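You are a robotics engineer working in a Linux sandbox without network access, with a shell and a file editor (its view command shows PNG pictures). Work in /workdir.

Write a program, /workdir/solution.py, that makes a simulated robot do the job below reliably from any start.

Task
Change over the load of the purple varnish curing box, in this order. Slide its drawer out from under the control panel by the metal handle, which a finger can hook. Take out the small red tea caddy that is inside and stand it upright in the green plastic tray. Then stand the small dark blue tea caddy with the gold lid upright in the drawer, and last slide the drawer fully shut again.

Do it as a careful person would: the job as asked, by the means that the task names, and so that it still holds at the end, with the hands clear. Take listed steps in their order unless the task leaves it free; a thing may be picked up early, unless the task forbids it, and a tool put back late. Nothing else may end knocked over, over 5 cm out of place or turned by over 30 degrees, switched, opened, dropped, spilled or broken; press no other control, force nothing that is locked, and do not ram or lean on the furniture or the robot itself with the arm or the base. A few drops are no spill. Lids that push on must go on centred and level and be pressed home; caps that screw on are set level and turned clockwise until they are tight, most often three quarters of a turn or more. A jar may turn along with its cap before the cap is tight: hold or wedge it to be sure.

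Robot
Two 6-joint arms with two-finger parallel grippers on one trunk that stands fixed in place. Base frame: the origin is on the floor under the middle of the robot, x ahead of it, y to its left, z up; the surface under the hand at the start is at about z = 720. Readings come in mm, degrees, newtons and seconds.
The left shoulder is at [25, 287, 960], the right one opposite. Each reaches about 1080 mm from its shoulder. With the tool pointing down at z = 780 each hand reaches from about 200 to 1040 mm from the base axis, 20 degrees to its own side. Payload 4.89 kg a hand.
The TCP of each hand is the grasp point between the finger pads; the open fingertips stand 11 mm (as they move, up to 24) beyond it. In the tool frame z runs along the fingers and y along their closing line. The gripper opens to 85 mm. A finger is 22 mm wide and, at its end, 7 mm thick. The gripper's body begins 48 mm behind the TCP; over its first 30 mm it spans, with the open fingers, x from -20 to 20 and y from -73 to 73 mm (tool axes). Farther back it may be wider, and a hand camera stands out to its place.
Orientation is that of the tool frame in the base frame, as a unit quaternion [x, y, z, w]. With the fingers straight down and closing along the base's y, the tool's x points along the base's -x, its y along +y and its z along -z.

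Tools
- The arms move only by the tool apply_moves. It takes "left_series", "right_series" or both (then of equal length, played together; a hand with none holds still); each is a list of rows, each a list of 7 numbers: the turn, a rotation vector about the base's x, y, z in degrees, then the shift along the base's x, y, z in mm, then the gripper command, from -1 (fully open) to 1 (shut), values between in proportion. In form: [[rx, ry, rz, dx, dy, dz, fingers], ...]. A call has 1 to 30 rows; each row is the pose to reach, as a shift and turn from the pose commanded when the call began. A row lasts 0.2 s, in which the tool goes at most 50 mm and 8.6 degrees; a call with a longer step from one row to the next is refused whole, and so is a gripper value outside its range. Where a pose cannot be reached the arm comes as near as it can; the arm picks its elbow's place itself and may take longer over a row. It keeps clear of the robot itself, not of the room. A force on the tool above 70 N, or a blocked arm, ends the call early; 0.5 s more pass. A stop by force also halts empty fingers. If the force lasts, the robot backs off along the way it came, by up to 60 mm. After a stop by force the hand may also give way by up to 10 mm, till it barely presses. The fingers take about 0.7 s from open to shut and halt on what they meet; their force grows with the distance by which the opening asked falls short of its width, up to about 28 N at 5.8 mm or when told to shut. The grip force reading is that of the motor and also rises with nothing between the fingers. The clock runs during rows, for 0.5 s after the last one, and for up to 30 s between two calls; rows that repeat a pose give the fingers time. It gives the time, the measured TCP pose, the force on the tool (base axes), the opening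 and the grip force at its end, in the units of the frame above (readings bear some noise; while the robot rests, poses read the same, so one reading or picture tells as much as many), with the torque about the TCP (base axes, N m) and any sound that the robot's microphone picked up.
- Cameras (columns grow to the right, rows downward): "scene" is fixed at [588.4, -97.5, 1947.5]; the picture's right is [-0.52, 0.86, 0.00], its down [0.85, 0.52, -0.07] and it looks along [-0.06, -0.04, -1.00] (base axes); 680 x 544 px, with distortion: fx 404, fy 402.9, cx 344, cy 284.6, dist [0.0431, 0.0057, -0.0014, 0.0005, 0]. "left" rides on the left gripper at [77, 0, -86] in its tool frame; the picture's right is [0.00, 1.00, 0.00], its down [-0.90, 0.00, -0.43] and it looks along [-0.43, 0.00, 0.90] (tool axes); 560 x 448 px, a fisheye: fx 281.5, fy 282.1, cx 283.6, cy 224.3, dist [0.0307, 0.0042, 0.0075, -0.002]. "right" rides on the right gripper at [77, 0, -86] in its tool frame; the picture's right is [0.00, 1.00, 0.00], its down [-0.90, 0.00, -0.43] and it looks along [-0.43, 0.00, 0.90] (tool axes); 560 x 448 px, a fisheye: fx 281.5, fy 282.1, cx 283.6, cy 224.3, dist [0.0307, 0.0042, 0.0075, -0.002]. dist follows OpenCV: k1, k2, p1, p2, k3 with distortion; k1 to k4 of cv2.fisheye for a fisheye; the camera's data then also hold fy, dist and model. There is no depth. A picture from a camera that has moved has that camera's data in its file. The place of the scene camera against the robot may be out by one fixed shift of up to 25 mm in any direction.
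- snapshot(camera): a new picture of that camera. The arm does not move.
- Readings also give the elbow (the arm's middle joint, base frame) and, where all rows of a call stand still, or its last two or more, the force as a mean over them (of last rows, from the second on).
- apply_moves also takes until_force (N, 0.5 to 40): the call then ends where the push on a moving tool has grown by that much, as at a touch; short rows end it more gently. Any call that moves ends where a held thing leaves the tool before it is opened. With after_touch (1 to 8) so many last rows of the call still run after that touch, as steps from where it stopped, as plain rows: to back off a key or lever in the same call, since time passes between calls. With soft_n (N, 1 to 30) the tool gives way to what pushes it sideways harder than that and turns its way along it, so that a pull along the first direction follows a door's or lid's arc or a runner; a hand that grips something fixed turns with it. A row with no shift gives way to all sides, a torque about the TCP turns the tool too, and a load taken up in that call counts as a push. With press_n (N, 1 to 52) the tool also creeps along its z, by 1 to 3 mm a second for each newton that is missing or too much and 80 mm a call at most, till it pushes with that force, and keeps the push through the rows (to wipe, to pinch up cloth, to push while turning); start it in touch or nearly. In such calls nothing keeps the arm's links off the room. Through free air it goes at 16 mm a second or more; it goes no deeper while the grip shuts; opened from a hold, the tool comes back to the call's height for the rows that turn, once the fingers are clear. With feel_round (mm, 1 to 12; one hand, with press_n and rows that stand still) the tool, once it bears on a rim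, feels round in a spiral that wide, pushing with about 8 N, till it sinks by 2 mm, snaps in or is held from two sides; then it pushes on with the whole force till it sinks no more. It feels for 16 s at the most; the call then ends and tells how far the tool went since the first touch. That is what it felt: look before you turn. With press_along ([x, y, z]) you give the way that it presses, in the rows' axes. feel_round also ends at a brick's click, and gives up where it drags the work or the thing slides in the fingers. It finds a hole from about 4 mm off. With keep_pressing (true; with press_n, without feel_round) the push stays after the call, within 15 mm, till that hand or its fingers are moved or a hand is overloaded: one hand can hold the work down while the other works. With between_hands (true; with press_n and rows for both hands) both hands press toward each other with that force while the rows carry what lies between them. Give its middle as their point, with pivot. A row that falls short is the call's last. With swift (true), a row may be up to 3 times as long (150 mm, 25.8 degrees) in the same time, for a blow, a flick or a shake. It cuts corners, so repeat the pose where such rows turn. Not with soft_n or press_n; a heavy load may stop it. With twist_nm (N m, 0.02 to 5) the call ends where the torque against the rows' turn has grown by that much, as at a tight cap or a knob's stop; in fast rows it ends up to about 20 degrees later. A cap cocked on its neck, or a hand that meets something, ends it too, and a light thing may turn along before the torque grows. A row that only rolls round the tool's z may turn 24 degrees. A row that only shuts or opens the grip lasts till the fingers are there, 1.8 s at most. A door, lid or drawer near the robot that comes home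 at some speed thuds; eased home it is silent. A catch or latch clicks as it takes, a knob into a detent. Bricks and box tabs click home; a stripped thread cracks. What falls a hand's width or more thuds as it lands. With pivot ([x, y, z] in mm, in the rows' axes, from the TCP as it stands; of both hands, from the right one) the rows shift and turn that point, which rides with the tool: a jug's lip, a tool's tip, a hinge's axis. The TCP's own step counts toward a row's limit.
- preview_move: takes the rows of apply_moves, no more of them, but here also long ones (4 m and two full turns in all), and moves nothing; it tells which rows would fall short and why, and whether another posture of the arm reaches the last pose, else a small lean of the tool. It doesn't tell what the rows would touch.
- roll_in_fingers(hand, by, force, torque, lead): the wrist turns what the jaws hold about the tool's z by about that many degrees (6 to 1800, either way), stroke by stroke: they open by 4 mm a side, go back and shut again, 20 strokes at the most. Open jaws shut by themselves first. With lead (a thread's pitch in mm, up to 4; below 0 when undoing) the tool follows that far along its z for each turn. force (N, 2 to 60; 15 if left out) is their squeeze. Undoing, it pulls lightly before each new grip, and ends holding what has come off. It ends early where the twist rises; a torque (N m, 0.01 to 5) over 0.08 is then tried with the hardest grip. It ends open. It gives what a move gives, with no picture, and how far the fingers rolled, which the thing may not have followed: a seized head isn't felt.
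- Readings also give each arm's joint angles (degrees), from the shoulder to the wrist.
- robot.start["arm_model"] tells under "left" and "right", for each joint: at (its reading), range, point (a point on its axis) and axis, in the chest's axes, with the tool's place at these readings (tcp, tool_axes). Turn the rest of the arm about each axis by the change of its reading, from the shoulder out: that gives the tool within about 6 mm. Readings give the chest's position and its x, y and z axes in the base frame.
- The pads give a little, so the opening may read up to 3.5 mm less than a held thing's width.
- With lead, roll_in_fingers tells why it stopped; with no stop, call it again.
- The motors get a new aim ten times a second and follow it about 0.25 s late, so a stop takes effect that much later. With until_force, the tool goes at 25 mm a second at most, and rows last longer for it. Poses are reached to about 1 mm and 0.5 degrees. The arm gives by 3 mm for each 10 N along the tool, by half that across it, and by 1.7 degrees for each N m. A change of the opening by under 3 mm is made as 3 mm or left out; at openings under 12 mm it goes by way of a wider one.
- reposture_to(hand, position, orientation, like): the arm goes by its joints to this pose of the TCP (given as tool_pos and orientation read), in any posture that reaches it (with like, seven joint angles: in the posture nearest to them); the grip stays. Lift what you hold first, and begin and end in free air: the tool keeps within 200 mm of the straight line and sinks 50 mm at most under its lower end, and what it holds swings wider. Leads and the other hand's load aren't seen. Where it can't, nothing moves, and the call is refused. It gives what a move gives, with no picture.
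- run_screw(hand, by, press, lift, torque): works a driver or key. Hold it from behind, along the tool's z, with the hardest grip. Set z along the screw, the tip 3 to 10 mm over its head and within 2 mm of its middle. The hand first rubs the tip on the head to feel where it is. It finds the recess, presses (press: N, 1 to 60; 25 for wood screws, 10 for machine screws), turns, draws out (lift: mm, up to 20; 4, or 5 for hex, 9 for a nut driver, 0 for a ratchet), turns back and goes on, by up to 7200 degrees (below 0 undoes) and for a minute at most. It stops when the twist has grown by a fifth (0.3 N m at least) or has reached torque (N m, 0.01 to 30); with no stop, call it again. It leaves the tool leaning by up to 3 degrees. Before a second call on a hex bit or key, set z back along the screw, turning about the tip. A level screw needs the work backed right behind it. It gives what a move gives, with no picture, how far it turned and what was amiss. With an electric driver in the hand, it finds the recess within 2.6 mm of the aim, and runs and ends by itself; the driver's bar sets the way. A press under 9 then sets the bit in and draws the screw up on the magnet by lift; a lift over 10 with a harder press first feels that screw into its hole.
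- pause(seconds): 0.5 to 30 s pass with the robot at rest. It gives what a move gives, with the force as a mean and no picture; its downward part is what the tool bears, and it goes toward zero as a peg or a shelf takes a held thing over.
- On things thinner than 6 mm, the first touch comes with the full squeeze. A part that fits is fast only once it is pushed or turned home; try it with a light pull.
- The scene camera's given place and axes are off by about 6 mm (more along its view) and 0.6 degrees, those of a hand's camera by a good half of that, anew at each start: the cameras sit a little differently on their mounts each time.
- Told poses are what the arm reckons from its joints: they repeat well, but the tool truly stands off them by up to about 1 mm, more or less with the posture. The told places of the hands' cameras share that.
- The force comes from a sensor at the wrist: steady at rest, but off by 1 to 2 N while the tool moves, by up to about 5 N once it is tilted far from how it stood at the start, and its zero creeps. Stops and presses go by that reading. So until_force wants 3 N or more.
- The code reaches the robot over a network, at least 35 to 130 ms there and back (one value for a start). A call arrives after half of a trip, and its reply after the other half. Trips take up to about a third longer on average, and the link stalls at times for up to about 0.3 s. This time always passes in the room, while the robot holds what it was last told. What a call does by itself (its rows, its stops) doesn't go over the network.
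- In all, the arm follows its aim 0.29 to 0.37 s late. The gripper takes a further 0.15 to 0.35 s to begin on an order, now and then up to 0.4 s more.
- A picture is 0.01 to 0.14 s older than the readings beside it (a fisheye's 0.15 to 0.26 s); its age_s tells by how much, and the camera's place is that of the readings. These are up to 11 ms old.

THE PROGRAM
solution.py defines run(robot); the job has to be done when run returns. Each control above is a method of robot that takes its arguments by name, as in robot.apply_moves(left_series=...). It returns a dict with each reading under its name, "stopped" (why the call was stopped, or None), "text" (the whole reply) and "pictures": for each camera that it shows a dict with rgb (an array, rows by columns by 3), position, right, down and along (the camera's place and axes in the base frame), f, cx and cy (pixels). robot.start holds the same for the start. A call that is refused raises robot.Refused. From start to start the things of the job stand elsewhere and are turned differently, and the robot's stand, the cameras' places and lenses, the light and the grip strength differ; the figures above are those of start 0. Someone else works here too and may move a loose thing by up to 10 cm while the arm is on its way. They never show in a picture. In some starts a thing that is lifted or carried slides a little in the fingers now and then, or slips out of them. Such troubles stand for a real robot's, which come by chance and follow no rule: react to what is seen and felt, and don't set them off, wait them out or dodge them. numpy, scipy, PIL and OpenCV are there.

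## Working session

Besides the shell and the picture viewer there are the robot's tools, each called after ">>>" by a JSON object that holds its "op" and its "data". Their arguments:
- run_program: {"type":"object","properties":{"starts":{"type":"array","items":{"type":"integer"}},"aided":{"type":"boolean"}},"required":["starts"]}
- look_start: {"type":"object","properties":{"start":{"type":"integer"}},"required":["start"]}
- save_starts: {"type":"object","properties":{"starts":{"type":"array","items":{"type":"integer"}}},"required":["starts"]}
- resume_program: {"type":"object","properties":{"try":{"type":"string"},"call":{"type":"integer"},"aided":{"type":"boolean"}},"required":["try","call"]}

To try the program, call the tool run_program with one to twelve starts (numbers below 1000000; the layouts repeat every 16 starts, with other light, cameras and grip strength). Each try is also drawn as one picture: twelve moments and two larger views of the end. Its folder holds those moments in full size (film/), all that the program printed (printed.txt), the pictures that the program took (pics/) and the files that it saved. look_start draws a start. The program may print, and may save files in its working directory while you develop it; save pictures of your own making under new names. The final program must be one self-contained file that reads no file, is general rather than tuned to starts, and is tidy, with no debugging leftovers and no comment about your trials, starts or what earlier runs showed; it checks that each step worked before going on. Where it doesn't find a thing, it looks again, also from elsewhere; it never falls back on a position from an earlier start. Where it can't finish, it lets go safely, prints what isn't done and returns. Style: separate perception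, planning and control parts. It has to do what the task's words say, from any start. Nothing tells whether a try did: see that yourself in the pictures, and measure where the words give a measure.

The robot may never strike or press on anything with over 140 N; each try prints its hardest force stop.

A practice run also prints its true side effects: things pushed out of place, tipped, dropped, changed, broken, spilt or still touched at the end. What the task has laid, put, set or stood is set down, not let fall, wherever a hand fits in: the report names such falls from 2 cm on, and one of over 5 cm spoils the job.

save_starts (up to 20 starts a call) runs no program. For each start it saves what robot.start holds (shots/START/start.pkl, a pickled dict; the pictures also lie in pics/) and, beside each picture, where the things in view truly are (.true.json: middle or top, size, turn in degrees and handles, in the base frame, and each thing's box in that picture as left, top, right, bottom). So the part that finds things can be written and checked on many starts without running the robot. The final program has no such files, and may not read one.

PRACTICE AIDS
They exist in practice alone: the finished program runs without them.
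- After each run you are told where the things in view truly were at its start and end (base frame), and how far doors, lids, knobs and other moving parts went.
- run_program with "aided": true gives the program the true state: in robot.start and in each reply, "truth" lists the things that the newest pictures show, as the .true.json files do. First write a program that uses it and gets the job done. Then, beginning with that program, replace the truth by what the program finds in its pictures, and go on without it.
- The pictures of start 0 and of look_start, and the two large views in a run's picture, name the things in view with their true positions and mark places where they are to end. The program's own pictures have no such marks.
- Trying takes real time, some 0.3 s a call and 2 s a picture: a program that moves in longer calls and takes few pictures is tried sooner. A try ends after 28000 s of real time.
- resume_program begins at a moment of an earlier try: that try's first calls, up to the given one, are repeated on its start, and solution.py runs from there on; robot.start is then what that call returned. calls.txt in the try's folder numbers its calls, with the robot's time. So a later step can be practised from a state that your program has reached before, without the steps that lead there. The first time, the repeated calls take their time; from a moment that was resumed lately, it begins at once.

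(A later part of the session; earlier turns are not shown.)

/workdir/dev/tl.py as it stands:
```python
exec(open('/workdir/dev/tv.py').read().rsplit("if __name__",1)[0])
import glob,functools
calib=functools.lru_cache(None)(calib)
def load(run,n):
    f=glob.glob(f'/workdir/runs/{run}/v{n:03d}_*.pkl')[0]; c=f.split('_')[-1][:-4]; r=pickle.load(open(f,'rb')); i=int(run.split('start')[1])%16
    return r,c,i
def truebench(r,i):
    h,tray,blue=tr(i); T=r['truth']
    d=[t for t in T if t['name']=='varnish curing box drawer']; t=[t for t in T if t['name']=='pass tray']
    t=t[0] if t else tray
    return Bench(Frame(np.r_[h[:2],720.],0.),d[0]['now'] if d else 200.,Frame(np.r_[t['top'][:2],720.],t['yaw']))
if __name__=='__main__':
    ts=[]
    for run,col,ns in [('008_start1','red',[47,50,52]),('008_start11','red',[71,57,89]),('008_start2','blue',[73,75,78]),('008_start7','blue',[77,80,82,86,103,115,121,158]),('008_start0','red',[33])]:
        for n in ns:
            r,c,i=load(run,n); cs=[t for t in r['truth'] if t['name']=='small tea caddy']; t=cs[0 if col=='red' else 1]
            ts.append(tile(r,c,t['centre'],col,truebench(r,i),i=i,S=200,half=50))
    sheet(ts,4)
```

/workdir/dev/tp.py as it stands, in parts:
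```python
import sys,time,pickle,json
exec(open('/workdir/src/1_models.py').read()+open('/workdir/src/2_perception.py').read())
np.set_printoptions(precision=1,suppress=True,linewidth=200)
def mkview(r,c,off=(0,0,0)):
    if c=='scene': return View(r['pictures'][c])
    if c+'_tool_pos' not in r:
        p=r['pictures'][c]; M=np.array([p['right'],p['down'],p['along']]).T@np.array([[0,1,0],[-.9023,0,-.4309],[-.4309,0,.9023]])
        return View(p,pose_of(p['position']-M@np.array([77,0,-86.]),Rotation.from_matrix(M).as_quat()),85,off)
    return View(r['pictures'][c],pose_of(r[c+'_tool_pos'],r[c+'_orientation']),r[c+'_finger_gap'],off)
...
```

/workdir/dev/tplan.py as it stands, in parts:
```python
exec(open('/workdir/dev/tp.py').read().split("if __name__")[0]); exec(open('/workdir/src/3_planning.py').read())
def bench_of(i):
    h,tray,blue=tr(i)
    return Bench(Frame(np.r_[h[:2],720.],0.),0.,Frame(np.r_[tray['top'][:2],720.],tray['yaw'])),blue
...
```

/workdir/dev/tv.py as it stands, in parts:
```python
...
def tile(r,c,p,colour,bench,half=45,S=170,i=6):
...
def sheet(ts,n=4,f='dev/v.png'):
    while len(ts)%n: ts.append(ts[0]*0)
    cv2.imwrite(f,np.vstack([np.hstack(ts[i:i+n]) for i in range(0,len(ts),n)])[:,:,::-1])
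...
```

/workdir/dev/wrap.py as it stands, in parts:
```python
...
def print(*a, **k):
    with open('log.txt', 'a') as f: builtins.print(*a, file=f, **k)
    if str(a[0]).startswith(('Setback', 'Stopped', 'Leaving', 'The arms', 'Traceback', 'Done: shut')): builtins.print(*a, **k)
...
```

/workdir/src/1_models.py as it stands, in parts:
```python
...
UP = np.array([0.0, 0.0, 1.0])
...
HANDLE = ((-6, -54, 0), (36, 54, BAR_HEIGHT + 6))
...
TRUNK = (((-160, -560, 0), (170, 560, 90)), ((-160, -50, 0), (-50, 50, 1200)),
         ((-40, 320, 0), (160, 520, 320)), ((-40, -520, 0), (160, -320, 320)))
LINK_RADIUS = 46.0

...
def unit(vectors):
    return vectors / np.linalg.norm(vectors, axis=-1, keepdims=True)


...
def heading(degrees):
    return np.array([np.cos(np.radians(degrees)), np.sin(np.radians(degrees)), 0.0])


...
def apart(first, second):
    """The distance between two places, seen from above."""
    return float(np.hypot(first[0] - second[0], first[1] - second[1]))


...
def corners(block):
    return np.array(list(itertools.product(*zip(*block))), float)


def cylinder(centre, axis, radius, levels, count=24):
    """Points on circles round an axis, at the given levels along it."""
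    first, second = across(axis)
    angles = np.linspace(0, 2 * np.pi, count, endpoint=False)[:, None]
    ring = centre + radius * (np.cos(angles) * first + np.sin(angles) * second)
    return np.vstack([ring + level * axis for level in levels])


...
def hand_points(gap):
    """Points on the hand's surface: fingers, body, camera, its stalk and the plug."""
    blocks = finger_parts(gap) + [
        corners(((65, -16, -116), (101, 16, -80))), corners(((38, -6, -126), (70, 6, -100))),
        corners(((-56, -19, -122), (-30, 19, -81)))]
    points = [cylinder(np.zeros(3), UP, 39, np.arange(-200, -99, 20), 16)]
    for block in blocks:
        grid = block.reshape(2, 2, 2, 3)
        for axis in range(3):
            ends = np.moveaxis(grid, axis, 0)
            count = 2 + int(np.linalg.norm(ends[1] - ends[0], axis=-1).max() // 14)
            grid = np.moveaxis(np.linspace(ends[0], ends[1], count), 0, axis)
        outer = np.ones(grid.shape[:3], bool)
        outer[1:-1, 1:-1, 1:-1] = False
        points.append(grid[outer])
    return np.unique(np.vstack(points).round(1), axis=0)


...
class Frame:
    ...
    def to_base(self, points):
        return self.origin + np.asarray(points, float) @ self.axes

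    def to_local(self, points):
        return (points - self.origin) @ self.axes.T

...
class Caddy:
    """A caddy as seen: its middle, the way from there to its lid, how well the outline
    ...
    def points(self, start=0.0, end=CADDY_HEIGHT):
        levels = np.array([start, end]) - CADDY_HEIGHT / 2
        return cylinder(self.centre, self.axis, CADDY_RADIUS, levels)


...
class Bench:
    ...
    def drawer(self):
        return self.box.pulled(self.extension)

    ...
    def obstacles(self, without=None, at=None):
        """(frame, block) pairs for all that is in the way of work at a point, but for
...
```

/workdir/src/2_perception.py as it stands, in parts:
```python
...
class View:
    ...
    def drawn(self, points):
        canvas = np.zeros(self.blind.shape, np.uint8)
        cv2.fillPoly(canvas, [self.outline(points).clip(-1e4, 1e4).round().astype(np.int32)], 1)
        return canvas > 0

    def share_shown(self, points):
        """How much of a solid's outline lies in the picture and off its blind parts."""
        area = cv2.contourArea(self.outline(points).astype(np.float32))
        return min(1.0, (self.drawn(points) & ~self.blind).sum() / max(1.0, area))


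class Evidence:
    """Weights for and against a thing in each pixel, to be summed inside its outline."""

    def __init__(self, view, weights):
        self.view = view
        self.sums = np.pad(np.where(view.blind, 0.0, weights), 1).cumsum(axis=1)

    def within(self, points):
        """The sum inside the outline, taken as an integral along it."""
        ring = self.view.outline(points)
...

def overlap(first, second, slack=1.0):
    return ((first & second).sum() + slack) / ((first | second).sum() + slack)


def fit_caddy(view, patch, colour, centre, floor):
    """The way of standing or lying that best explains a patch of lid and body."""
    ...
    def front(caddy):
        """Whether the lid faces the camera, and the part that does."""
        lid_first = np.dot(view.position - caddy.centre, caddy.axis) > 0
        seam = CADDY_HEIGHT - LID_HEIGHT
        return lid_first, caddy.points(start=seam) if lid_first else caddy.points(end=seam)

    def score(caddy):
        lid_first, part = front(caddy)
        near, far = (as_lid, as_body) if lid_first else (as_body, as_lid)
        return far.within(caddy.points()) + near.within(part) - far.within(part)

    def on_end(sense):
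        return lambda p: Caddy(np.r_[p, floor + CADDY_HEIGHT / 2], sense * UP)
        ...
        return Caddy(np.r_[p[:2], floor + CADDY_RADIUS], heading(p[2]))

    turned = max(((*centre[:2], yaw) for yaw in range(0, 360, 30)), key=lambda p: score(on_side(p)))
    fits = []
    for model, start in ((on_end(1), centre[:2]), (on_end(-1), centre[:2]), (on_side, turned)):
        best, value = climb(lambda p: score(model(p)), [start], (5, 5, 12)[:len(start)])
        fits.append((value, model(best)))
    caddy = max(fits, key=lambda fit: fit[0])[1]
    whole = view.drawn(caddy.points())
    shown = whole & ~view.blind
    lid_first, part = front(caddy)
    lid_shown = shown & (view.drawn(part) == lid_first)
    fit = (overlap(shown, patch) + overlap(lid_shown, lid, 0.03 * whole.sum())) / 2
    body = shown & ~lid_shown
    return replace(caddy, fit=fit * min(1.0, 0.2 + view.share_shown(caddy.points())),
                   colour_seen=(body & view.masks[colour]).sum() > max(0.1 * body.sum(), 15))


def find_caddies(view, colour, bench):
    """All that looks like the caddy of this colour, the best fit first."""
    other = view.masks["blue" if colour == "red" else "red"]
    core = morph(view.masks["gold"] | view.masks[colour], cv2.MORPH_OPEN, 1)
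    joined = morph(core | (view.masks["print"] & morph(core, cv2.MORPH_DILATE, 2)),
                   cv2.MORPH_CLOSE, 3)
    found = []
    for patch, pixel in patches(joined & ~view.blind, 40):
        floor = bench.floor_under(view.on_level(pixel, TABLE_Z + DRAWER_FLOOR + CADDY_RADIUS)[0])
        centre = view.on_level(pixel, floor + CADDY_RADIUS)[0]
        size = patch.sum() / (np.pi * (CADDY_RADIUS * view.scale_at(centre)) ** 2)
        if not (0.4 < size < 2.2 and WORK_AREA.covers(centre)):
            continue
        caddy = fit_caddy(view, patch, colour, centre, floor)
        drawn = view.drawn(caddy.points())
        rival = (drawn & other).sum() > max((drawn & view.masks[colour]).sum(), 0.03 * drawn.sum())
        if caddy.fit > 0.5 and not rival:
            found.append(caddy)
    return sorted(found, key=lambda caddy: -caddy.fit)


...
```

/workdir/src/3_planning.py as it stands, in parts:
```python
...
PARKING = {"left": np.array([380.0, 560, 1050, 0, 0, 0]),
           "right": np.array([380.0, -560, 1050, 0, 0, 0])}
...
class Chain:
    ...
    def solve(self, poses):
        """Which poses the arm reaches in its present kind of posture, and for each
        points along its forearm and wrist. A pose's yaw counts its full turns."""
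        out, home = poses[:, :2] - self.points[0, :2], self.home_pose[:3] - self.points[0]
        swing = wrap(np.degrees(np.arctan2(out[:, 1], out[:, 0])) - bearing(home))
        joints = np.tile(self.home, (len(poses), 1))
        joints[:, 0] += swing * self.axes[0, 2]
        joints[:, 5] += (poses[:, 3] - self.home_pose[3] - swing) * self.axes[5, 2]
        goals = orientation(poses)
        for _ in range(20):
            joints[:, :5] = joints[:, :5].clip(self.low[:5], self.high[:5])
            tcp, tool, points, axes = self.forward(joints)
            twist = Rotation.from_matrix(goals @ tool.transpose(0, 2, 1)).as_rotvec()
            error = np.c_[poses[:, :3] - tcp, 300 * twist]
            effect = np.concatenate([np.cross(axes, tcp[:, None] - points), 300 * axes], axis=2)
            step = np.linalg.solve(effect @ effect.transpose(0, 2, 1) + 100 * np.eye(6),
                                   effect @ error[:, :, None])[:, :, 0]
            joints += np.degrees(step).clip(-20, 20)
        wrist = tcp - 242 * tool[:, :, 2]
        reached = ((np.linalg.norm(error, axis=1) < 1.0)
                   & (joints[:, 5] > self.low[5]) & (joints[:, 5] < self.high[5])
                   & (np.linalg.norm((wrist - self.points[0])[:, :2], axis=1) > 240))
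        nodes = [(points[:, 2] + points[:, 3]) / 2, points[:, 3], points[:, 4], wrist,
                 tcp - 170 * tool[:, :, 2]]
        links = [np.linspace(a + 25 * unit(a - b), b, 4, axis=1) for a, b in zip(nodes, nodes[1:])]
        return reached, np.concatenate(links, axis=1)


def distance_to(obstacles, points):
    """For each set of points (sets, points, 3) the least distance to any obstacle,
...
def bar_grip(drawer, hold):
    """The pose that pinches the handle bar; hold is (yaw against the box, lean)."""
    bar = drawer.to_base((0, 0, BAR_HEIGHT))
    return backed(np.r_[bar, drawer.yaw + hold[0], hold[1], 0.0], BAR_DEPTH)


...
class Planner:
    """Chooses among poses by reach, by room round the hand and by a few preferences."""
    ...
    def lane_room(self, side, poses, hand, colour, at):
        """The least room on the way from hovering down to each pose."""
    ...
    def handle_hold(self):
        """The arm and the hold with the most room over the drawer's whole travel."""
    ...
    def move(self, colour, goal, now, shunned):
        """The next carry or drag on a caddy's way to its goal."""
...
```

View /workdir/dev/v.png

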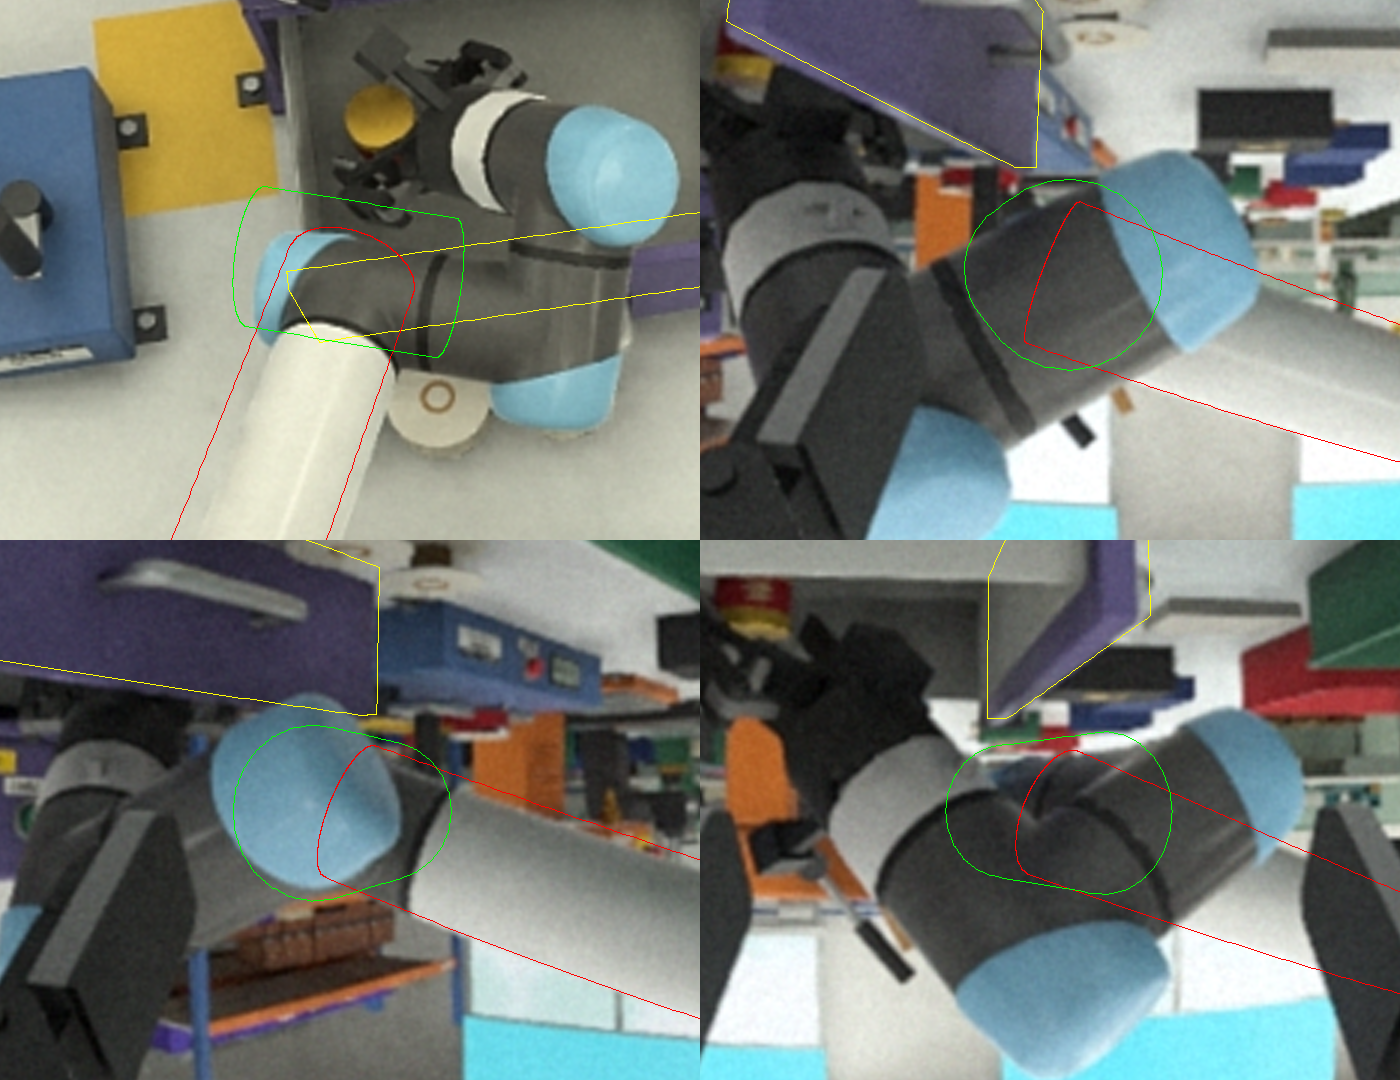

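```bash
cd /workdir && python3 - <<'E'
import json
for i in range(16):
    T=[]
    for c in ['scene','left','right']: T+=json.load(open(f'/workdir/shots/{i}/pics/000_{c}.true.json'))['things']
    D={}
    for t in T: D.setdefault(t['name'],[]).append(t)
    h=D['varnish curing box drawer'][0]['handles'][0]
    print(i,h,'crank',[t['pivot'] for t in D.get('ribbon winder crank',[])][:1],'bob',sorted({tuple(t['centre'][:2]) for t in D.get('empty bobbin',[])}),'tray',D['pass tray'][0]['top'][:2],'blue',[t['centre'][:2] for t in D['small tea caddy'] if t['centre'][2]<750][:1], sorted(set(D)-{'varnish curing box drawer','pass tray','small tea caddy','empty bobbin','passed tray','reject tray','foam pad','ribbon winder crank'})[:3])
E
```

```text
0 [989.0, 50.0, 788.0] crank [] bob [(620.0, 50.0), (620.0, 135.0), (620.0, 220.0)] tray [328.0, 11.0] blue [[948.0, -352.0]] []
1 [989.0, 50.0, 788.0] crank [] bob [(608.0, 50.0), (608.0, 135.0), (608.0, 220.0)] tray [390.0, 49.0] blue [[657.0, -482.0]] []
2 [939.0, 50.0, 788.0] crank [[900.0, 385.0, 780.0]] bob [(597.0, 50.0), (597.0, 135.0), (597.0, 220.0)] tray [390.0, 17.0] blue [[763.0, -404.0]] ['varnish curing box power switch']
3 [939.0, 0.0, 788.0] crank [[900.0, 335.0, 780.0]] bob [(544.0, 0.0), (544.0, 85.0), (544.0, 170.0)] tray [303.0, -77.0] blue [[727.0, -352.0]] ['drawer gift box', 'gift box drawer']
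4 [989.0, 50.0, 788.0] crank [] bob [(565.0, 50.0), (565.0, 135.0), (565.0, 220.0)] tray [345.0, 91.0] blue [[524.0, -375.0]] []
5 [939.0, 50.0, 788.0] crank [[900.0, 385.0, 780.0]] bob [(650.0, -39.0), (650.0, 46.0), (650.0, 131.0)] tray [412.0, 60.0] blue [[800.0, -622.0]] ['drawer gift box', 'gift box drawer', 'ribbon winder zero button']
6 [939.0, 50.0, 788.0] crank [[900.0, 385.0, 780.0]] bob [(583.0, 50.0), (583.0, 135.0), (583.0, 220.0)] tray [363.0, 105.0] blue [[803.0, -496.0]] ['drawer gift box', 'ribbon winder zero button', 'varnish curing box power switch']
7 [889.0, 0.0, 788.0] crank [[850.0, 335.0, 780.0]] bob [(502.0, 0.0), (502.0, 85.0), (502.0, 170.0)] tray [308.0, -71.0] blue [[614.0, -530.0]] ['varnish curing box power switch', 'varnish curing box start button']
8 [989.0, 0.0, 788.0] crank [[950.0, 335.0, 780.0]] bob [(700.0, -142.0), (700.0, -57.0), (700.0, 28.0)] tray [335.0, 22.0] blue [[660.0, -444.0]] ['drawer gift box', 'gift box drawer']
9 [989.0, 50.0, 788.0] crank [] bob [(700.0, -118.0), (700.0, -33.0), (700.0, 52.0)] tray [392.0, -26.0] blue [[768.0, -319.0]] []
10 [989.0, 50.0, 788.0] crank [[950.0, 385.0, 780.0]] bob [(700.0, -81.0), (700.0, 4.0), (700.0, 89.0)] tray [450.0, 12.0] blue [[646.0, -394.0]] ['drawer gift box', 'gift box drawer', 'ribbon winder zero button']
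11 [989.0, 50.0, 788.0] crank [] bob [(795.0, 50.0), (795.0, 135.0), (795.0, 220.0)] tray [501.0, 56.0] blue [[834.0, -495.0]] []
12 [939.0, 50.0, 788.0] crank [[900.0, 385.0, 780.0]] bob [(650.0, -112.0), (650.0, -27.0), (650.0, 58.0)] tray [383.0, 47.0] blue [[931.0, -577.0]] []
13 [989.0, 50.0, 788.0] crank [[950.0, 385.0, 780.0]] bob [(658.0, 50.0), (658.0, 135.0), (658.0, 220.0)] tray [366.0, 116.0] blue [[687.0, -344.0]] ['drawer gift box', 'gift box drawer', 'ribbon winder zero button']
14 [939.0, 50.0, 788.0] crank [] bob [(732.0, 50.0), (732.0, 135.0), (732.0, 220.0)] tray [410.0, 106.0] blue [[1008.0, -504.0]] []
15 [939.0, 0.0, 788.0] crank [[900.0, 335.0, 780.0]] bob [(650.0, -101.0), (650.0, -16.0), (650.0, 69.0)] tray [392.0, 43.0] blue [[607.0, -365.0]] ['drawer gift box', 'gift box drawer', 'ribbon winder zero button']
```

```bash
cd /workdir && python3 - <<'E'
import re
p='src/1_models.py'; s=open(p).read()
s=s.replace("LINK_RADIUS = 46.0","LINK_RADIUS = 56.0")
s=s.replace("points = [cylinder(np.zeros(3), UP, 39, np.arange(-200, -99, 20), 16)]","points = [cylinder(np.zeros(3), UP, 39, np.arange(-180, -99, 20), 16),\n              cylinder(np.zeros(3), UP, 48, np.arange(-300, -199, 25), 16)]")
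open(p,'w').write(s)
p='src/3_planning.py'; s=open(p).read()
s=s.replace("""        nodes = [(points[:, 2] + points[:, 3]) / 2, points[:, 3], points[:, 4], wrist,
                 tcp - 170 * tool[:, :, 2]]
        links = [np.linspace(a + 25 * unit(a - b), b, 4, axis=1) for a, b in zip(nodes, nodes[1:])]
""","""        nodes = [(points[:, 2] + points[:, 3]) / 2, points[:, 3], points[:, 4], wrist]
        links = [np.linspace(a + 25 * unit(a - b), b + 25 * unit(b - a), 6, axis=1)
                 for a, b in zip(nodes, nodes[1:])]
""")
open(p,'w').write(s)
E
cat > dev/t9.py <<'E'
exec(open('/workdir/dev/tplan.py').read().split("if __name__=='__main__':\n  rng")[0])
for i in [int(a) for a in sys.argv[1:]] or (1,7):
 s=pickle.load(open(f'/workdir/shots/{i}/start.pkl','rb')); B,blue=bench_of(i); P=Planner(s,B); hh=P.handle_hold(); print(i,B.box.origin,hh)
 crank=[(B.box,((-95,280,0),(17,390,145))),(B.box,((-95,250,0),(110,560,80)))]
 for e in (0,200.):
    B.extension=e; g=bar_grip(B.drawer,hh[1])[None]; l=P.chains[hh[0]].solve(g)[1]; print('  handle',distance_to(crank,l)-56,l[0,:,2].min()-720-56)
 for u in (78,90,120,160,200,215,227):
  row=[]; t0=time.time()
  for v in (-119,-102,-70,0,70,102,119):
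    B.caddies={'red':Caddy(B.drawer.to_base((u,v,50)),UP)}
    try:
        m=P.move('red','tray',PARKING,[]); l=P.chains[m.side].solve(m.pick[None])[1]
        row.append('%s%4d %3d o%2d r%2d%s c%3d'%(m.side[0],m.pick[3],m.pick[5],m.opening,P.lane_room(m.side,m.pick[None],hand_points(m.opening),'red',B.caddies['red'].foot)[0],'D' if isinstance(m,Drag) else ' ' if m.goal=='tray' else '*',distance_to(crank,l)[0]-56))
    except Setback: row.append(' '*22)
  print('%3d'%u,' | '.join(row),'%.1fs'%((time.time()-t0)/7))
E
(python3 dev/t9.py 1 8 > /tmp/a.txt & python3 dev/t9.py 7 2 > /tmp/b.txt; wait); cat /tmp/a.txt /tmp/b.txt
```

```text
1 [989.  50. 720.] ('left', (-90.0, 45))
  handle [44.] 100.1768510108725
  handle [44.] 98.59659288236764
 78 r 180  -9 o 0 r 7D c 44 | r 180  -9 o 0 r13D c 44 | r 180  -4 o66 r 4  c 44 | l-180   0 o80 r 9  c 44 | l   0  -4 o66 r 9  c 44 | l   0   4 o 0 r15D c 44 | l   0   0 o 0 r 7D c 44 1.9s
 90 r-135  -9 o 0 r 7D c 44 | r  15   9 o 0 r14D c 44 | r   0   4 o66 r 9  c 44 | l   0   0 o80 r20  c 44 | l   0   0 o66 r 9  c 44 | l   0   0 o 0 r15D c 44 | l 135  -4 o 0 r 9D c 44 1.9s
120 r-105 -13 o 0 r 8D c 44 | r -90 -18 o57 r 3  c 44 | r 157 -13 o66 r12  c 44 | l   0   9 o80 r18  c 44 | l  30   9 o66 r13  c 44 | l  90   0 o57 r 5  c 44 | l  90   0 o57 r 5  c 44 1.7s
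160 l 105 -40 o80 r 5  c 44 | l 112 -36 o80 r16  c 44 | l 135 -22 o80 r24  c 44 | l -52  18 o80 r19  c 44 | l-135 -27 o80 r22  c 44 | l-120 -31 o80 r10  c 44 | l 120 -13 o 0 r 6D c 44 1.7s
200 r   0  22 o 0 r 5D c 44 | l 135 -36 o57 r 6  c 44 | r 157 -40 o80 r15  c 44 | l -22  22 o80 r15  c 44 | l  30  27 o80 r13  c 44 | l  45  36 o57 r 6  c 44 | l   0  22 o 0 r 4D c 44 1.9s
215 r   0  27 o 0 r 4D c 44 | l -37  40 o57 r 3  c 44 | l -22  36 o80 r 9  c 44 | l   0  27 o80 r14  c 44 | l  22  31 o80 r11  c 44 | l  45  45 o57 r 3  c 44 | l  15  31 o 0 r 3D c 44 1.4s
227 r   0  31 o 0 r 0D c 44 | r 180 -45 o 0 r 3D c 44 | r  -7  40 o66 r11  c 44 | l   0  36 o80 r15  c 44 | l   7  36 o66 r12  c 44 | l   0  36 o 0 r 1D c 44 | l   0  36 o 0 r 0D c 44 1.4s
8 [989.   0. 720.] ('left', (-90.0, 45))
  handle [44.] 100.79953710005941
  handle [44.] 100.4761308866689
 78 r 180   0 o 0 r 7D c 44 | r 180  -4 o 0 r15D c 44 | r 180   0 o66 r 8  c 44 | l-180  -4 o80 r 5  c 44 | l-180   0 o66 r 8  c 44 | l-180  -4 o 0 r15D c 44 | l-180   0 o 0 r 7D c 44 1.7s
 90 r-135  -4 o 0 r 9D c 44 | r -15   9 o 0 r16D c 44 | r   0   0 o66 r 9  c 44 | l   0   9 o80 r11  c 44 | l   0   0 o66 r 9  c 44 | l  15   9 o 0 r16D c 44 | l 135  -4 o 0 r 9D c 44 1.7s
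120 r -90  -4 o57 r 5  c 44 | r -90  -4 o57 r 5  c 44 | r -30   9 o66 r13  c 44 | l-165 -13 o80 r15  c 44 | l  30   9 o66 r13  c 44 | l  90  -4 o57 r 5  c 44 | l  90  -4 o57 r 5  c 44 1.5s
160 l -67  45 o80 r 0  c 33 | l 112 -40 o80 r15  c 38 | r 142 -27 o80 r22  c 44 | l 135 -22 o80 r24  c 44 | l-142 -27 o80 r22  c 44 | r-112 -40 o80 r15  c 44 | r  67  45 o80 r 0  c 44 1.6s
200 r   0  22 o 0 r 5D c 44 | r 142 -45 o57 r 4  c 44 | r -22  27 o80 r 9  c 44 | r  30  27 o80 r13  c 44 | l  22  27 o80 r 9  c 44 | l  37  45 o57 r 4  c 44 | l   0  22 o 0 r 4D c 44 1.5s
215 r   0  27 o 0 r 4D c 44 | r 150 -45 o 0 r13D c 44 | r  -7  27 o66 r11  c 44 | r  15  31 o80 r11  c 44 | l   7  27 o66 r10  c 44 | l-165 -45 o 0 r 7D c 44 | l  15  31 o 0 r 3D c 44 1.5s
227 r   0  31 o 0 r 0D c 44 | r   0  36 o 0 r 1D c 44 | r  -7  36 o66 r12  c 44 | r  15  36 o80 r 6  c 44 | l   7  36 o66 r12  c 44 | l   0  36 o 0 r 1D c 44 | l   0  36 o 0 r 0D c 40 1.7s
7 [889.   0. 720.] ('left', (-90.0, 45))
  handle [44.] 101.67897725013347
  handle [44.] 99.65730000272083
 78 r 180   0 o 0 r 7D c 44 | r 180  -4 o 0 r15D c 44 | r   0  -9 o66 r 9  c 44 | l   0  -4 o80 r12  c 44 | l   0  -9 o66 r 9  c 44 | l-180  -4 o 0 r15D c 44 | l-180   0 o 0 r 7D c 44 2.6s
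 90 r-135  -4 o 0 r 9D c 44 | r   0   0 o 0 r15D c 44 | r  15 -18 o66 r11  c 44 | l   0  -4 o80 r24  c 44 | l -15 -18 o66 r11  c 44 | l   0   0 o 0 r15D c 44 | l 135  -4 o 0 r 9D c 44 3.0s
120 r -90   0 o57 r 5  c 44 | r  60 -18 o66 r 8  c 44 | r  37 -13 o80 r15  c 44 | l   0   0 o80 r30  c 44 | l -37 -13 o80 r15  c 44 | l -60 -18 o66 r 8  c 44 | l  90   0 o57 r 5  c 44 4.0s
160 r -90   0 o66 r 9  c 44 | r -67  18 o66 r15  c 44 | r -45   9 o80 r18  c 44 | l   0   4 o80 r21  c 44 | l  45   9 o80 r18  c 44 | l  67  18 o66 r15  c 44 | l -97 -31 o66 r 7  c 44 3.8s
200 r   0  22 o 0 r 5D c 44 | r 127 -45 o66 r 6  c 44 | r -22  22 o66 r15  c 44 | l -22  22 o80 r15  c 44 | l  22  22 o66 r15  c 44 | l-127 -45 o66 r 6  c 44 | l   0  22 o 0 r 4D c 44 2.8s
215 r   0  27 o 0 r 4D c 44 | r 135 -45 o57 r 3  c 44 | r  -7  27 o66 r11  c 44 | l   0  27 o80 r14  c 44 | l  22  31 o80 r11  c 44 | l  45  45 o57 r 3  c 44 | l  15  31 o 0 r 3D c 44 2.6s
227 r   0  31 o 0 r 0D c 44 | l-180 -45 o 0 r 3D c 44 | r  -7  36 o66 r12  c 44 | r   0  36 o80 r15  c 44 | l   7  36 o66 r12  c 44 | l   0  36 o 0 r 1D c 39 | l   0  36 o 0 r 0D c 35 2.3s
2 [939.  50. 720.] ('left', (-90.0, 45))
  handle [44.] 100.73724056788683
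  handle [44.] 98.18308511625594
 78 r 180   0 o 0 r 7D c 44 | r 180  -4 o 0 r15D c 44 | r   0  -9 o66 r 9  c 44 | l   0  -4 o80 r12  c 44 | l   0  -9 o66 r 9  c 44 | l   0   4 o 0 r15D c 44 | l   0   0 o 0 r 7D c 44 2.3s
 90 r-135  -4 o 0 r 9D c 44 | r   0   0 o 0 r15D c 44 | r   0   0 o66 r 9  c 44 | l   0  -4 o80 r24  c 44 | l -15 -13 o66 r10  c 44 | l   0   0 o 0 r15D c 44 | l 135  -4 o 0 r 9D c 44 2.4s
120 r -90   0 o57 r 5  c 44 | l  75 -31 o66 r 6  c 44 | r -37   0 o66 r12  c 44 | l   0   0 o80 r30  c 44 | l -37  -9 o66 r18  c 44 | l -60 -13 o66 r 5  c 44 | l  90   0 o57 r 5  c 44 2.7s
160 l  97 -27 o80 r 7  c 44 | l -67  18 o66 r15  c 44 | l -52  13 o80 r18  c 44 | l   0   4 o80 r21  c 44 | l  45   9 o80 r18  c 44 | l  67  18 o66 r15  c 44 | l -97 -27 o66 r 5  c 44 2.4s
200 r   0  22 o 0 r 5D c 44 | r 135 -36 o57 r 6  c 44 | r -30  27 o80 r13  c 44 | l -22  22 o80 r15  c 44 | l  30  27 o80 r13  c 44 | l-127 -45 o66 r 6  c 44 | l   0  22 o 0 r 4D c 44 2.2s
215 r   0  27 o 0 r 4D c 44 | r 142 -45 o57 r 4  c 44 | r  -7  27 o66 r11  c 44 | l   0  27 o80 r14  c 44 | l  22  31 o80 r11  c 44 | l  45  45 o57 r 3  c 44 | l  15  31 o 0 r 3D c 44 2.1s
227 r   0  31 o 0 r 0D c 44 | r 180 -45 o 0 r 3D c 44 | r  -7  36 o66 r12  c 44 | l   0  36 o80 r15  c 44 | l   7  36 o66 r12  c 44 | l   0  36 o 0 r 1D c 44 | l   0  36 o 0 r 0D c 42 1.9s
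```

```bash
cd /workdir && python3 - <<'E'
p='src/2_perception.py'; s=open(p).read()
s=s.replace('''        return min(1.0, (self.drawn(points) & ~self.blind).sum() / max(1.0, area))
''','''        return min(1.0, (self.drawn(points) & ~self.blind).sum() / max(1.0, area))

    def toward(self, point, bench, but=False):
        """This view, blind also where a wall stands before a point, but for some pixels."""
        view = copy(self)
        for frame, (low, high) in bench.obstacles("caddies", point):
            there, here = frame.to_local(np.array([point, self.position]))
            before = (there > high) & (here < high) | (there < low) & (here > low)
            if before.any() and (low, high) not in (HANDLE, *TRUNK):
                view.blind = view.blind | self.drawn(frame.to_base(corners((low, high)))) & ~but
        return view
''')
s=s.replace('''def overlap(first, second, slack=1.0):
    return ((first & second).sum() + slack) / ((first | second).sum() + slack)


''','')
s=s.replace('''    whole = view.drawn(caddy.points())
    shown = whole & ~view.blind
    lid_first, part = front(caddy)
    lid_shown = shown & (view.drawn(part) == lid_first)
    fit = (overlap(shown, patch) + overlap(lid_shown, lid, 0.03 * whole.sum())) / 2
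    body = shown & ~lid_shown
''','''    lid_first, part = front(caddy)
    shown = view.drawn(caddy.points()) & ~view.blind
    body = shown & (view.drawn(part) != lid_first)
    fit = (shown & patch & (body != lid)).sum() / (shown | patch).sum()
''')
s=s.replace('''        caddy = fit_caddy(view, patch, colour, centre, floor)
''','''        caddy = fit_caddy(view.toward(centre, bench, but=patch), patch, colour, centre, floor)
''')
open(p,'w').write(s)
E
cat > dev/te.py <<'E'
exec(open('/workdir/dev/tl.py').read().rsplit("if __name__",1)[0])
from multiprocessing import Pool
def one(f):
    run=f.split('/')[-2]; n=int(f.split('/')[-1][1:4]); r,c,i=load(run,n)
    if 'truth' not in r: return []
    try: B=truebench(r,i)
    except Exception: return []
    v=mkview(r,c,calib(i,c)); cs=[t for t in r['truth'] if t['name']=='small tea caddy']; out=[]
    found=[k for col in ('red','blue') for k in find_caddies(v,col,B)]
    for t in cs:
        p=np.array(t['centre'])
        if p[2]>780: continue
        near=sorted([k for k in found if apart(k.centre,p)<35],key=lambda k:-k.fit)
        ax=UP if t['tilt']<45 else -UP if t['tilt']>135 else heading(0)
        vis=v.toward(p,B,np.zeros_like(v.blind)).share_shown(Caddy(p,ax).points())
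        k=near[0] if near else None
        out.append(('T',run,n,c,t['tilt'],vis,np.linalg.norm(v.position-p),k.fit if k else 0,apart(k.centre,p) if k else 0,abs(k.axis[2]-ax[2])<.5 if k else False))
    for k in found:
        if all(apart(k.centre,t['centre'])>35 for t in cs): out.append(('F',run,n,c,k.centre,k.axis[2],np.linalg.norm(v.position-k.centre),k.fit,k.colour_seen))
    return out
if __name__=='__main__':
    fs=sorted(f for pat in sys.argv[1:] for f in glob.glob(f'/workdir/runs/{pat}/v*.pkl'))
    with Pool(2) as p: R=[x for o in p.map(one,fs) for x in o]
    pickle.dump(R,open('/tmp/R.pkl','wb'))
    T=[x for x in R if x[0]=='T' and x[6]<420]
    for tilt in (0,90,180):
        a=np.array([x[5:] for x in T if abs(x[4]-tilt)<45 and x[5]>.8],float)
        if len(a): print(tilt,len(a),'fit pct',np.percentile(a[:,2],[0,5,25,50])*100,'err',np.percentile(a[:,3],[50,95,100]),'pose ok',a[:,4].mean())
    for x in T:
        if (x[5]>.5 and x[7]<.8) or (x[7]>.7 and (x[8]>5 or not x[9])): print(x[1:5],np.array(x[5:],float)*[100,1,100,1,1])
    print('far'); a=np.array([x[5:] for x in R if x[0]=='T' and x[3]=='scene' and x[5]>.8],float); print(np.sort(a[:,2])*100)
    for x in R:
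        if x[0]=='F' and x[7]>.68: print(x[1:6],round(x[6]),round(x[7],2),x[8])
E
time python3 dev/te.py '00[678]*'
```

```text
0 138 fit pct [ 0.  69.7 79.8 85. ] err [1.8 5.  6.9] pose ok 0.9927536231884058
90 68 fit pct [72.5 75.8 76.4 83.4] err [2.2 5.  5.2] pose ok 1.0
180 10 fit pct [87.5 87.6 88.7 90. ] err [1.7 4.  4.2] pose ok 1.0
('006_start2', 57, 'right', 0) [100.  334.3  77.3   2.9   1. ]
('007_start0', 42, 'left', 0) [100.  404.5  70.    3.4   1. ]
('007_start0', 59, 'right', 0) [100.  304.   79.3   1.7   1. ]
('007_start1', 47, 'right', 0) [100.  301.8  79.    2.2   1. ]
('007_start11', 51, 'right', 0) [100.  310.3  77.7   0.3   1. ]
('007_start14', 50, 'right', 0) [100.  293.5  79.4   2.4   1. ]
('007_start14', 83, 'right', 0) [100.  415.9  76.3   3.5   1. ]
('007_start3', 27, 'left', 0) [100.  322.9  87.9   5.3   1. ]
('007_start3', 32, 'right', 0) [ 88.7 407.4  68.2   3.1   1. ]
('008_start0', 33, 'right', 0) [100.  406.8  70.    0.7   1. ]
('008_start0', 37, 'right', 0) [ 85.8 375.9  73.6   4.2   1. ]
('008_start0', 40, 'right', 0) [100.  406.8  70.3   1.    1. ]
('008_start0', 44, 'right', 0) [ 85.3 375.6  69.6   6.6   1. ]
('008_start0', 47, 'right', 0) [100.  406.8  69.8   1.    1. ]
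('008_start0', 51, 'right', 0) [ 84.1 375.8  73.4   3.5   1. ]
('008_start0', 54, 'right', 0) [100.  406.2  70.6   1.    1. ]
('008_start0', 58, 'right', 0) [ 85.3 375.2  67.7   6.5   1. ]
('008_start0', 61, 'right', 0) [100.  406.9  69.8   1.6   1. ]
('008_start0', 65, 'right', 0) [ 86.5 375.8  68.2   6.9   1. ]
('008_start0', 68, 'right', 0) [100.  406.3  70.9   1.2   1. ]
('008_start0', 72, 'right', 0) [ 88.1 376.4  75.6   5.1   1. ]
('008_start0', 75, 'right', 0) [100.  406.8  70.8   1.2   1. ]
('008_start0', 79, 'right', 0) [ 81.3 375.7  69.3   5.9   1. ]
('008_start0', 82, 'right', 0) [100.  407.2  70.9   1.7   1. ]
('008_start0', 86, 'right', 0) [ 79.9 374.8  70.1   4.9   1. ]
('008_start0', 89, 'right', 0) [100.  406.5  71.2   1.2   1. ]
('008_start0', 93, 'right', 0) [ 81.7 375.   70.6   5.4   1. ]
('008_start0', 96, 'right', 0) [100.  407.   69.7   1.3   1. ]
('008_start0', 100, 'right', 0) [ 85.3 375.4  73.8   4.1   1. ]
('008_start1', 64, 'right', 0) [100.  384.2  79.7   2.6   1. ]
('008_start1', 66, 'right', 0) [100.  307.5  78.6   1.2   1. ]
('008_start1', 71, 'right', 0) [100.  417.6  76.    2.6   1. ]
('008_start1', 97, 'right', 0) [ 99.1 391.6  75.6   2.8   1. ]
('008_start1', 99, 'right', 0) [100.  418.1  75.8   2.9   1. ]
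('008_start11', 50, 'left', 0) [ 96.3 403.5  67.2   4.7   1. ]
('008_start14', 54, 'right', 0) [100.  293.5  79.8   2.4   1. ]
('008_start14', 59, 'right', 0) [ 84.4 178.9  78.    1.2   1. ]
('008_start2', 73, 'right', 90) [100.  267.3  72.5   2.1   1. ]
('008_start2', 75, 'right', 90) [100.  201.   76.4   4.8   1. ]
('008_start2', 80, 'right', 90) [100.  203.9  76.3   4.9   1. ]
('008_start2', 82, 'right', 90) [100.  203.5  75.8   4.8   1. ]
('008_start2', 87, 'right', 90) [100.  203.3  76.2   4.6   1. ]
('008_start2', 89, 'right', 90) [100.  202.9  76.5   5.2   1. ]
('008_start2', 94, 'right', 90) [100.  203.6  75.8   4.7   1. ]
('008_start2', 96, 'right', 90) [100.  203.6  76.1   5.    1. ]
('008_start2', 101, 'right', 90) [100.  203.9  76.4   4.9   1. ]
('008_start2', 103, 'right', 90) [100.  203.5  75.9   5.1   1. ]
('008_start2', 108, 'right', 90) [100.  203.1  76.4   4.6   1. ]
('008_start2', 110, 'right', 90) [100.  203.1  75.9   4.5   1. ]
('008_start2', 115, 'right', 90) [100.  203.1  76.    4.8   1. ]
('008_start2', 117, 'right', 90) [100.  204.7  76.3   4.7   1. ]
('008_start2', 122, 'right', 90) [100.  203.4  76.5   4.5   1. ]
('008_start2', 124, 'right', 90) [100.  203.8  76.1   5.1   1. ]
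('008_start2', 129, 'right', 90) [100.  204.1  76.2   4.5   1. ]
('008_start2', 131, 'right', 90) [100.  203.1  75.8   4.7   1. ]
('008_start2', 136, 'right', 90) [100.  204.   76.4   4.8   1. ]
('008_start3', 44, 'left', 0) [100.  408.3   0.    0.    0. ]
('008_start7', 82, 'right', 90) [100.  409.3  78.7   2.9   1. ]
('008_start7', 84, 'right', 90) [100.  302.7  77.4   3.8   1. ]
('008_start7', 93, 'right', 90) [100.  213.1  79.2   1.2   1. ]
('008_start7', 106, 'right', 90) [100.  302.1  76.    2.9   1. ]
('008_start7', 121, 'left', 90) [ 95.7 287.6  78.7   4.1   1. ]
('008_start7', 123, 'left', 90) [100.  223.7  77.3   1.3   1. ]
('008_start7', 129, 'left', 90) [100.  215.7  74.4   1.3   1. ]
('008_start7', 131, 'left', 90) [100.  225.2  72.9   1.4   1. ]
far
[64.  64.2 65.8 66.1 66.1 66.2 66.4 67.  68.  68.1 68.1 68.4 68.7 68.7 68.7 68.7 69.  69.  75.5 76.  76.5 76.5 80.6 80.6 81.1 81.2 81.8 81.8 82.2 82.3 82.6 82.6 83.1 86.3 87.1 87.5 89.8 91.3]
('007_start14', 60, 'right', array([929.3, 781.9, 744. ]), np.float64(0.0)) 1461 0.69 True
('008_start1', 64, 'right', array([1056.7,  403.2,  744. ]), np.float64(0.0)) 1004 0.85 True
('008_start11', 94, 'right', array([524.9, 735.1, 744. ]), np.float64(0.0)) 960 0.76 True
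('008_start11', 130, 'right', array([526.9, 719.4, 744. ]), np.float64(0.0)) 941 0.74 True
('008_start11', 148, 'right', array([526. , 734.3, 744. ]), np.float64(0.0)) 956 0.75 True
('008_start11', 166, 'right', array([526.6, 726.3, 744. ]), np.float64(0.0)) 949 0.74 True
('008_start11', 184, 'right', array([528.9, 733.4, 744. ]), np.float64(0.0)) 955 0.72 True
('008_start11', 202, 'right', array([525.5, 715.7, 744. ]), np.float64(0.0)) 939 0.74 True
('008_start7', 82, 'right', array([911.2, 674.4, 744. ]), np.float64(0.0)) 960 0.69 True
('008_start7', 86, 'right', array([888.9, 661.3, 744. ]), np.float64(0.0)) 663 0.75 True
('008_start7', 95, 'right', array([883.5, 662.4, 744. ]), np.float64(0.0)) 665 0.71 True
real	2m28.692s
user	4m33.935s
sys	0m4.602s
```

```bash
cd /workdir && python3 - <<'E'
p='src/2_perception.py'; s=open(p).read()
s=s.replace('''    fit = (shown & patch & (body != lid)).sum() / (shown | patch).sum()
''','''    both = shown & patch
    fit = (both.sum() + (both & (body != lid)).sum()) / (2 * (shown | patch).sum())
    fit *= 1.0 if lid.any() else 0.88
''')
open(p,'w').write(s)
E
cat > dev/tl2.py <<'E'
exec(open('/workdir/dev/tl.py').read().rsplit("if __name__",1)[0])
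ts=[]
for a in sys.argv[1:]:
    run,n,col,k=a.split(':'); r,c,i=load(run,int(n)); cs=[t for t in r['truth'] if t['name']=='small tea caddy']
    ts.append(tile(r,c,cs[int(k)]['centre'],col,truebench(r,i),i=i,S=200,half=50))
sheet(ts,4)
E
python3 dev/tl2.py 008_start0:33:red:0 008_start0:37:red:0 008_start0:33:blue:1 008_start0:37:blue:1 008_start3:44:red:0 008_start3:44:blue:1 007_start0:59:blue:1 008_start2:73:blue:1 008_start2:75:blue:1 008_start7:131:blue:1 008_start7:121:blue:1 008_start7:82:blue:1 008_start11:50:blue:1 007_start3:27:red:0 008_start14:59:blue:1 008_start11:57:red:0
```

```text
(no output)
```

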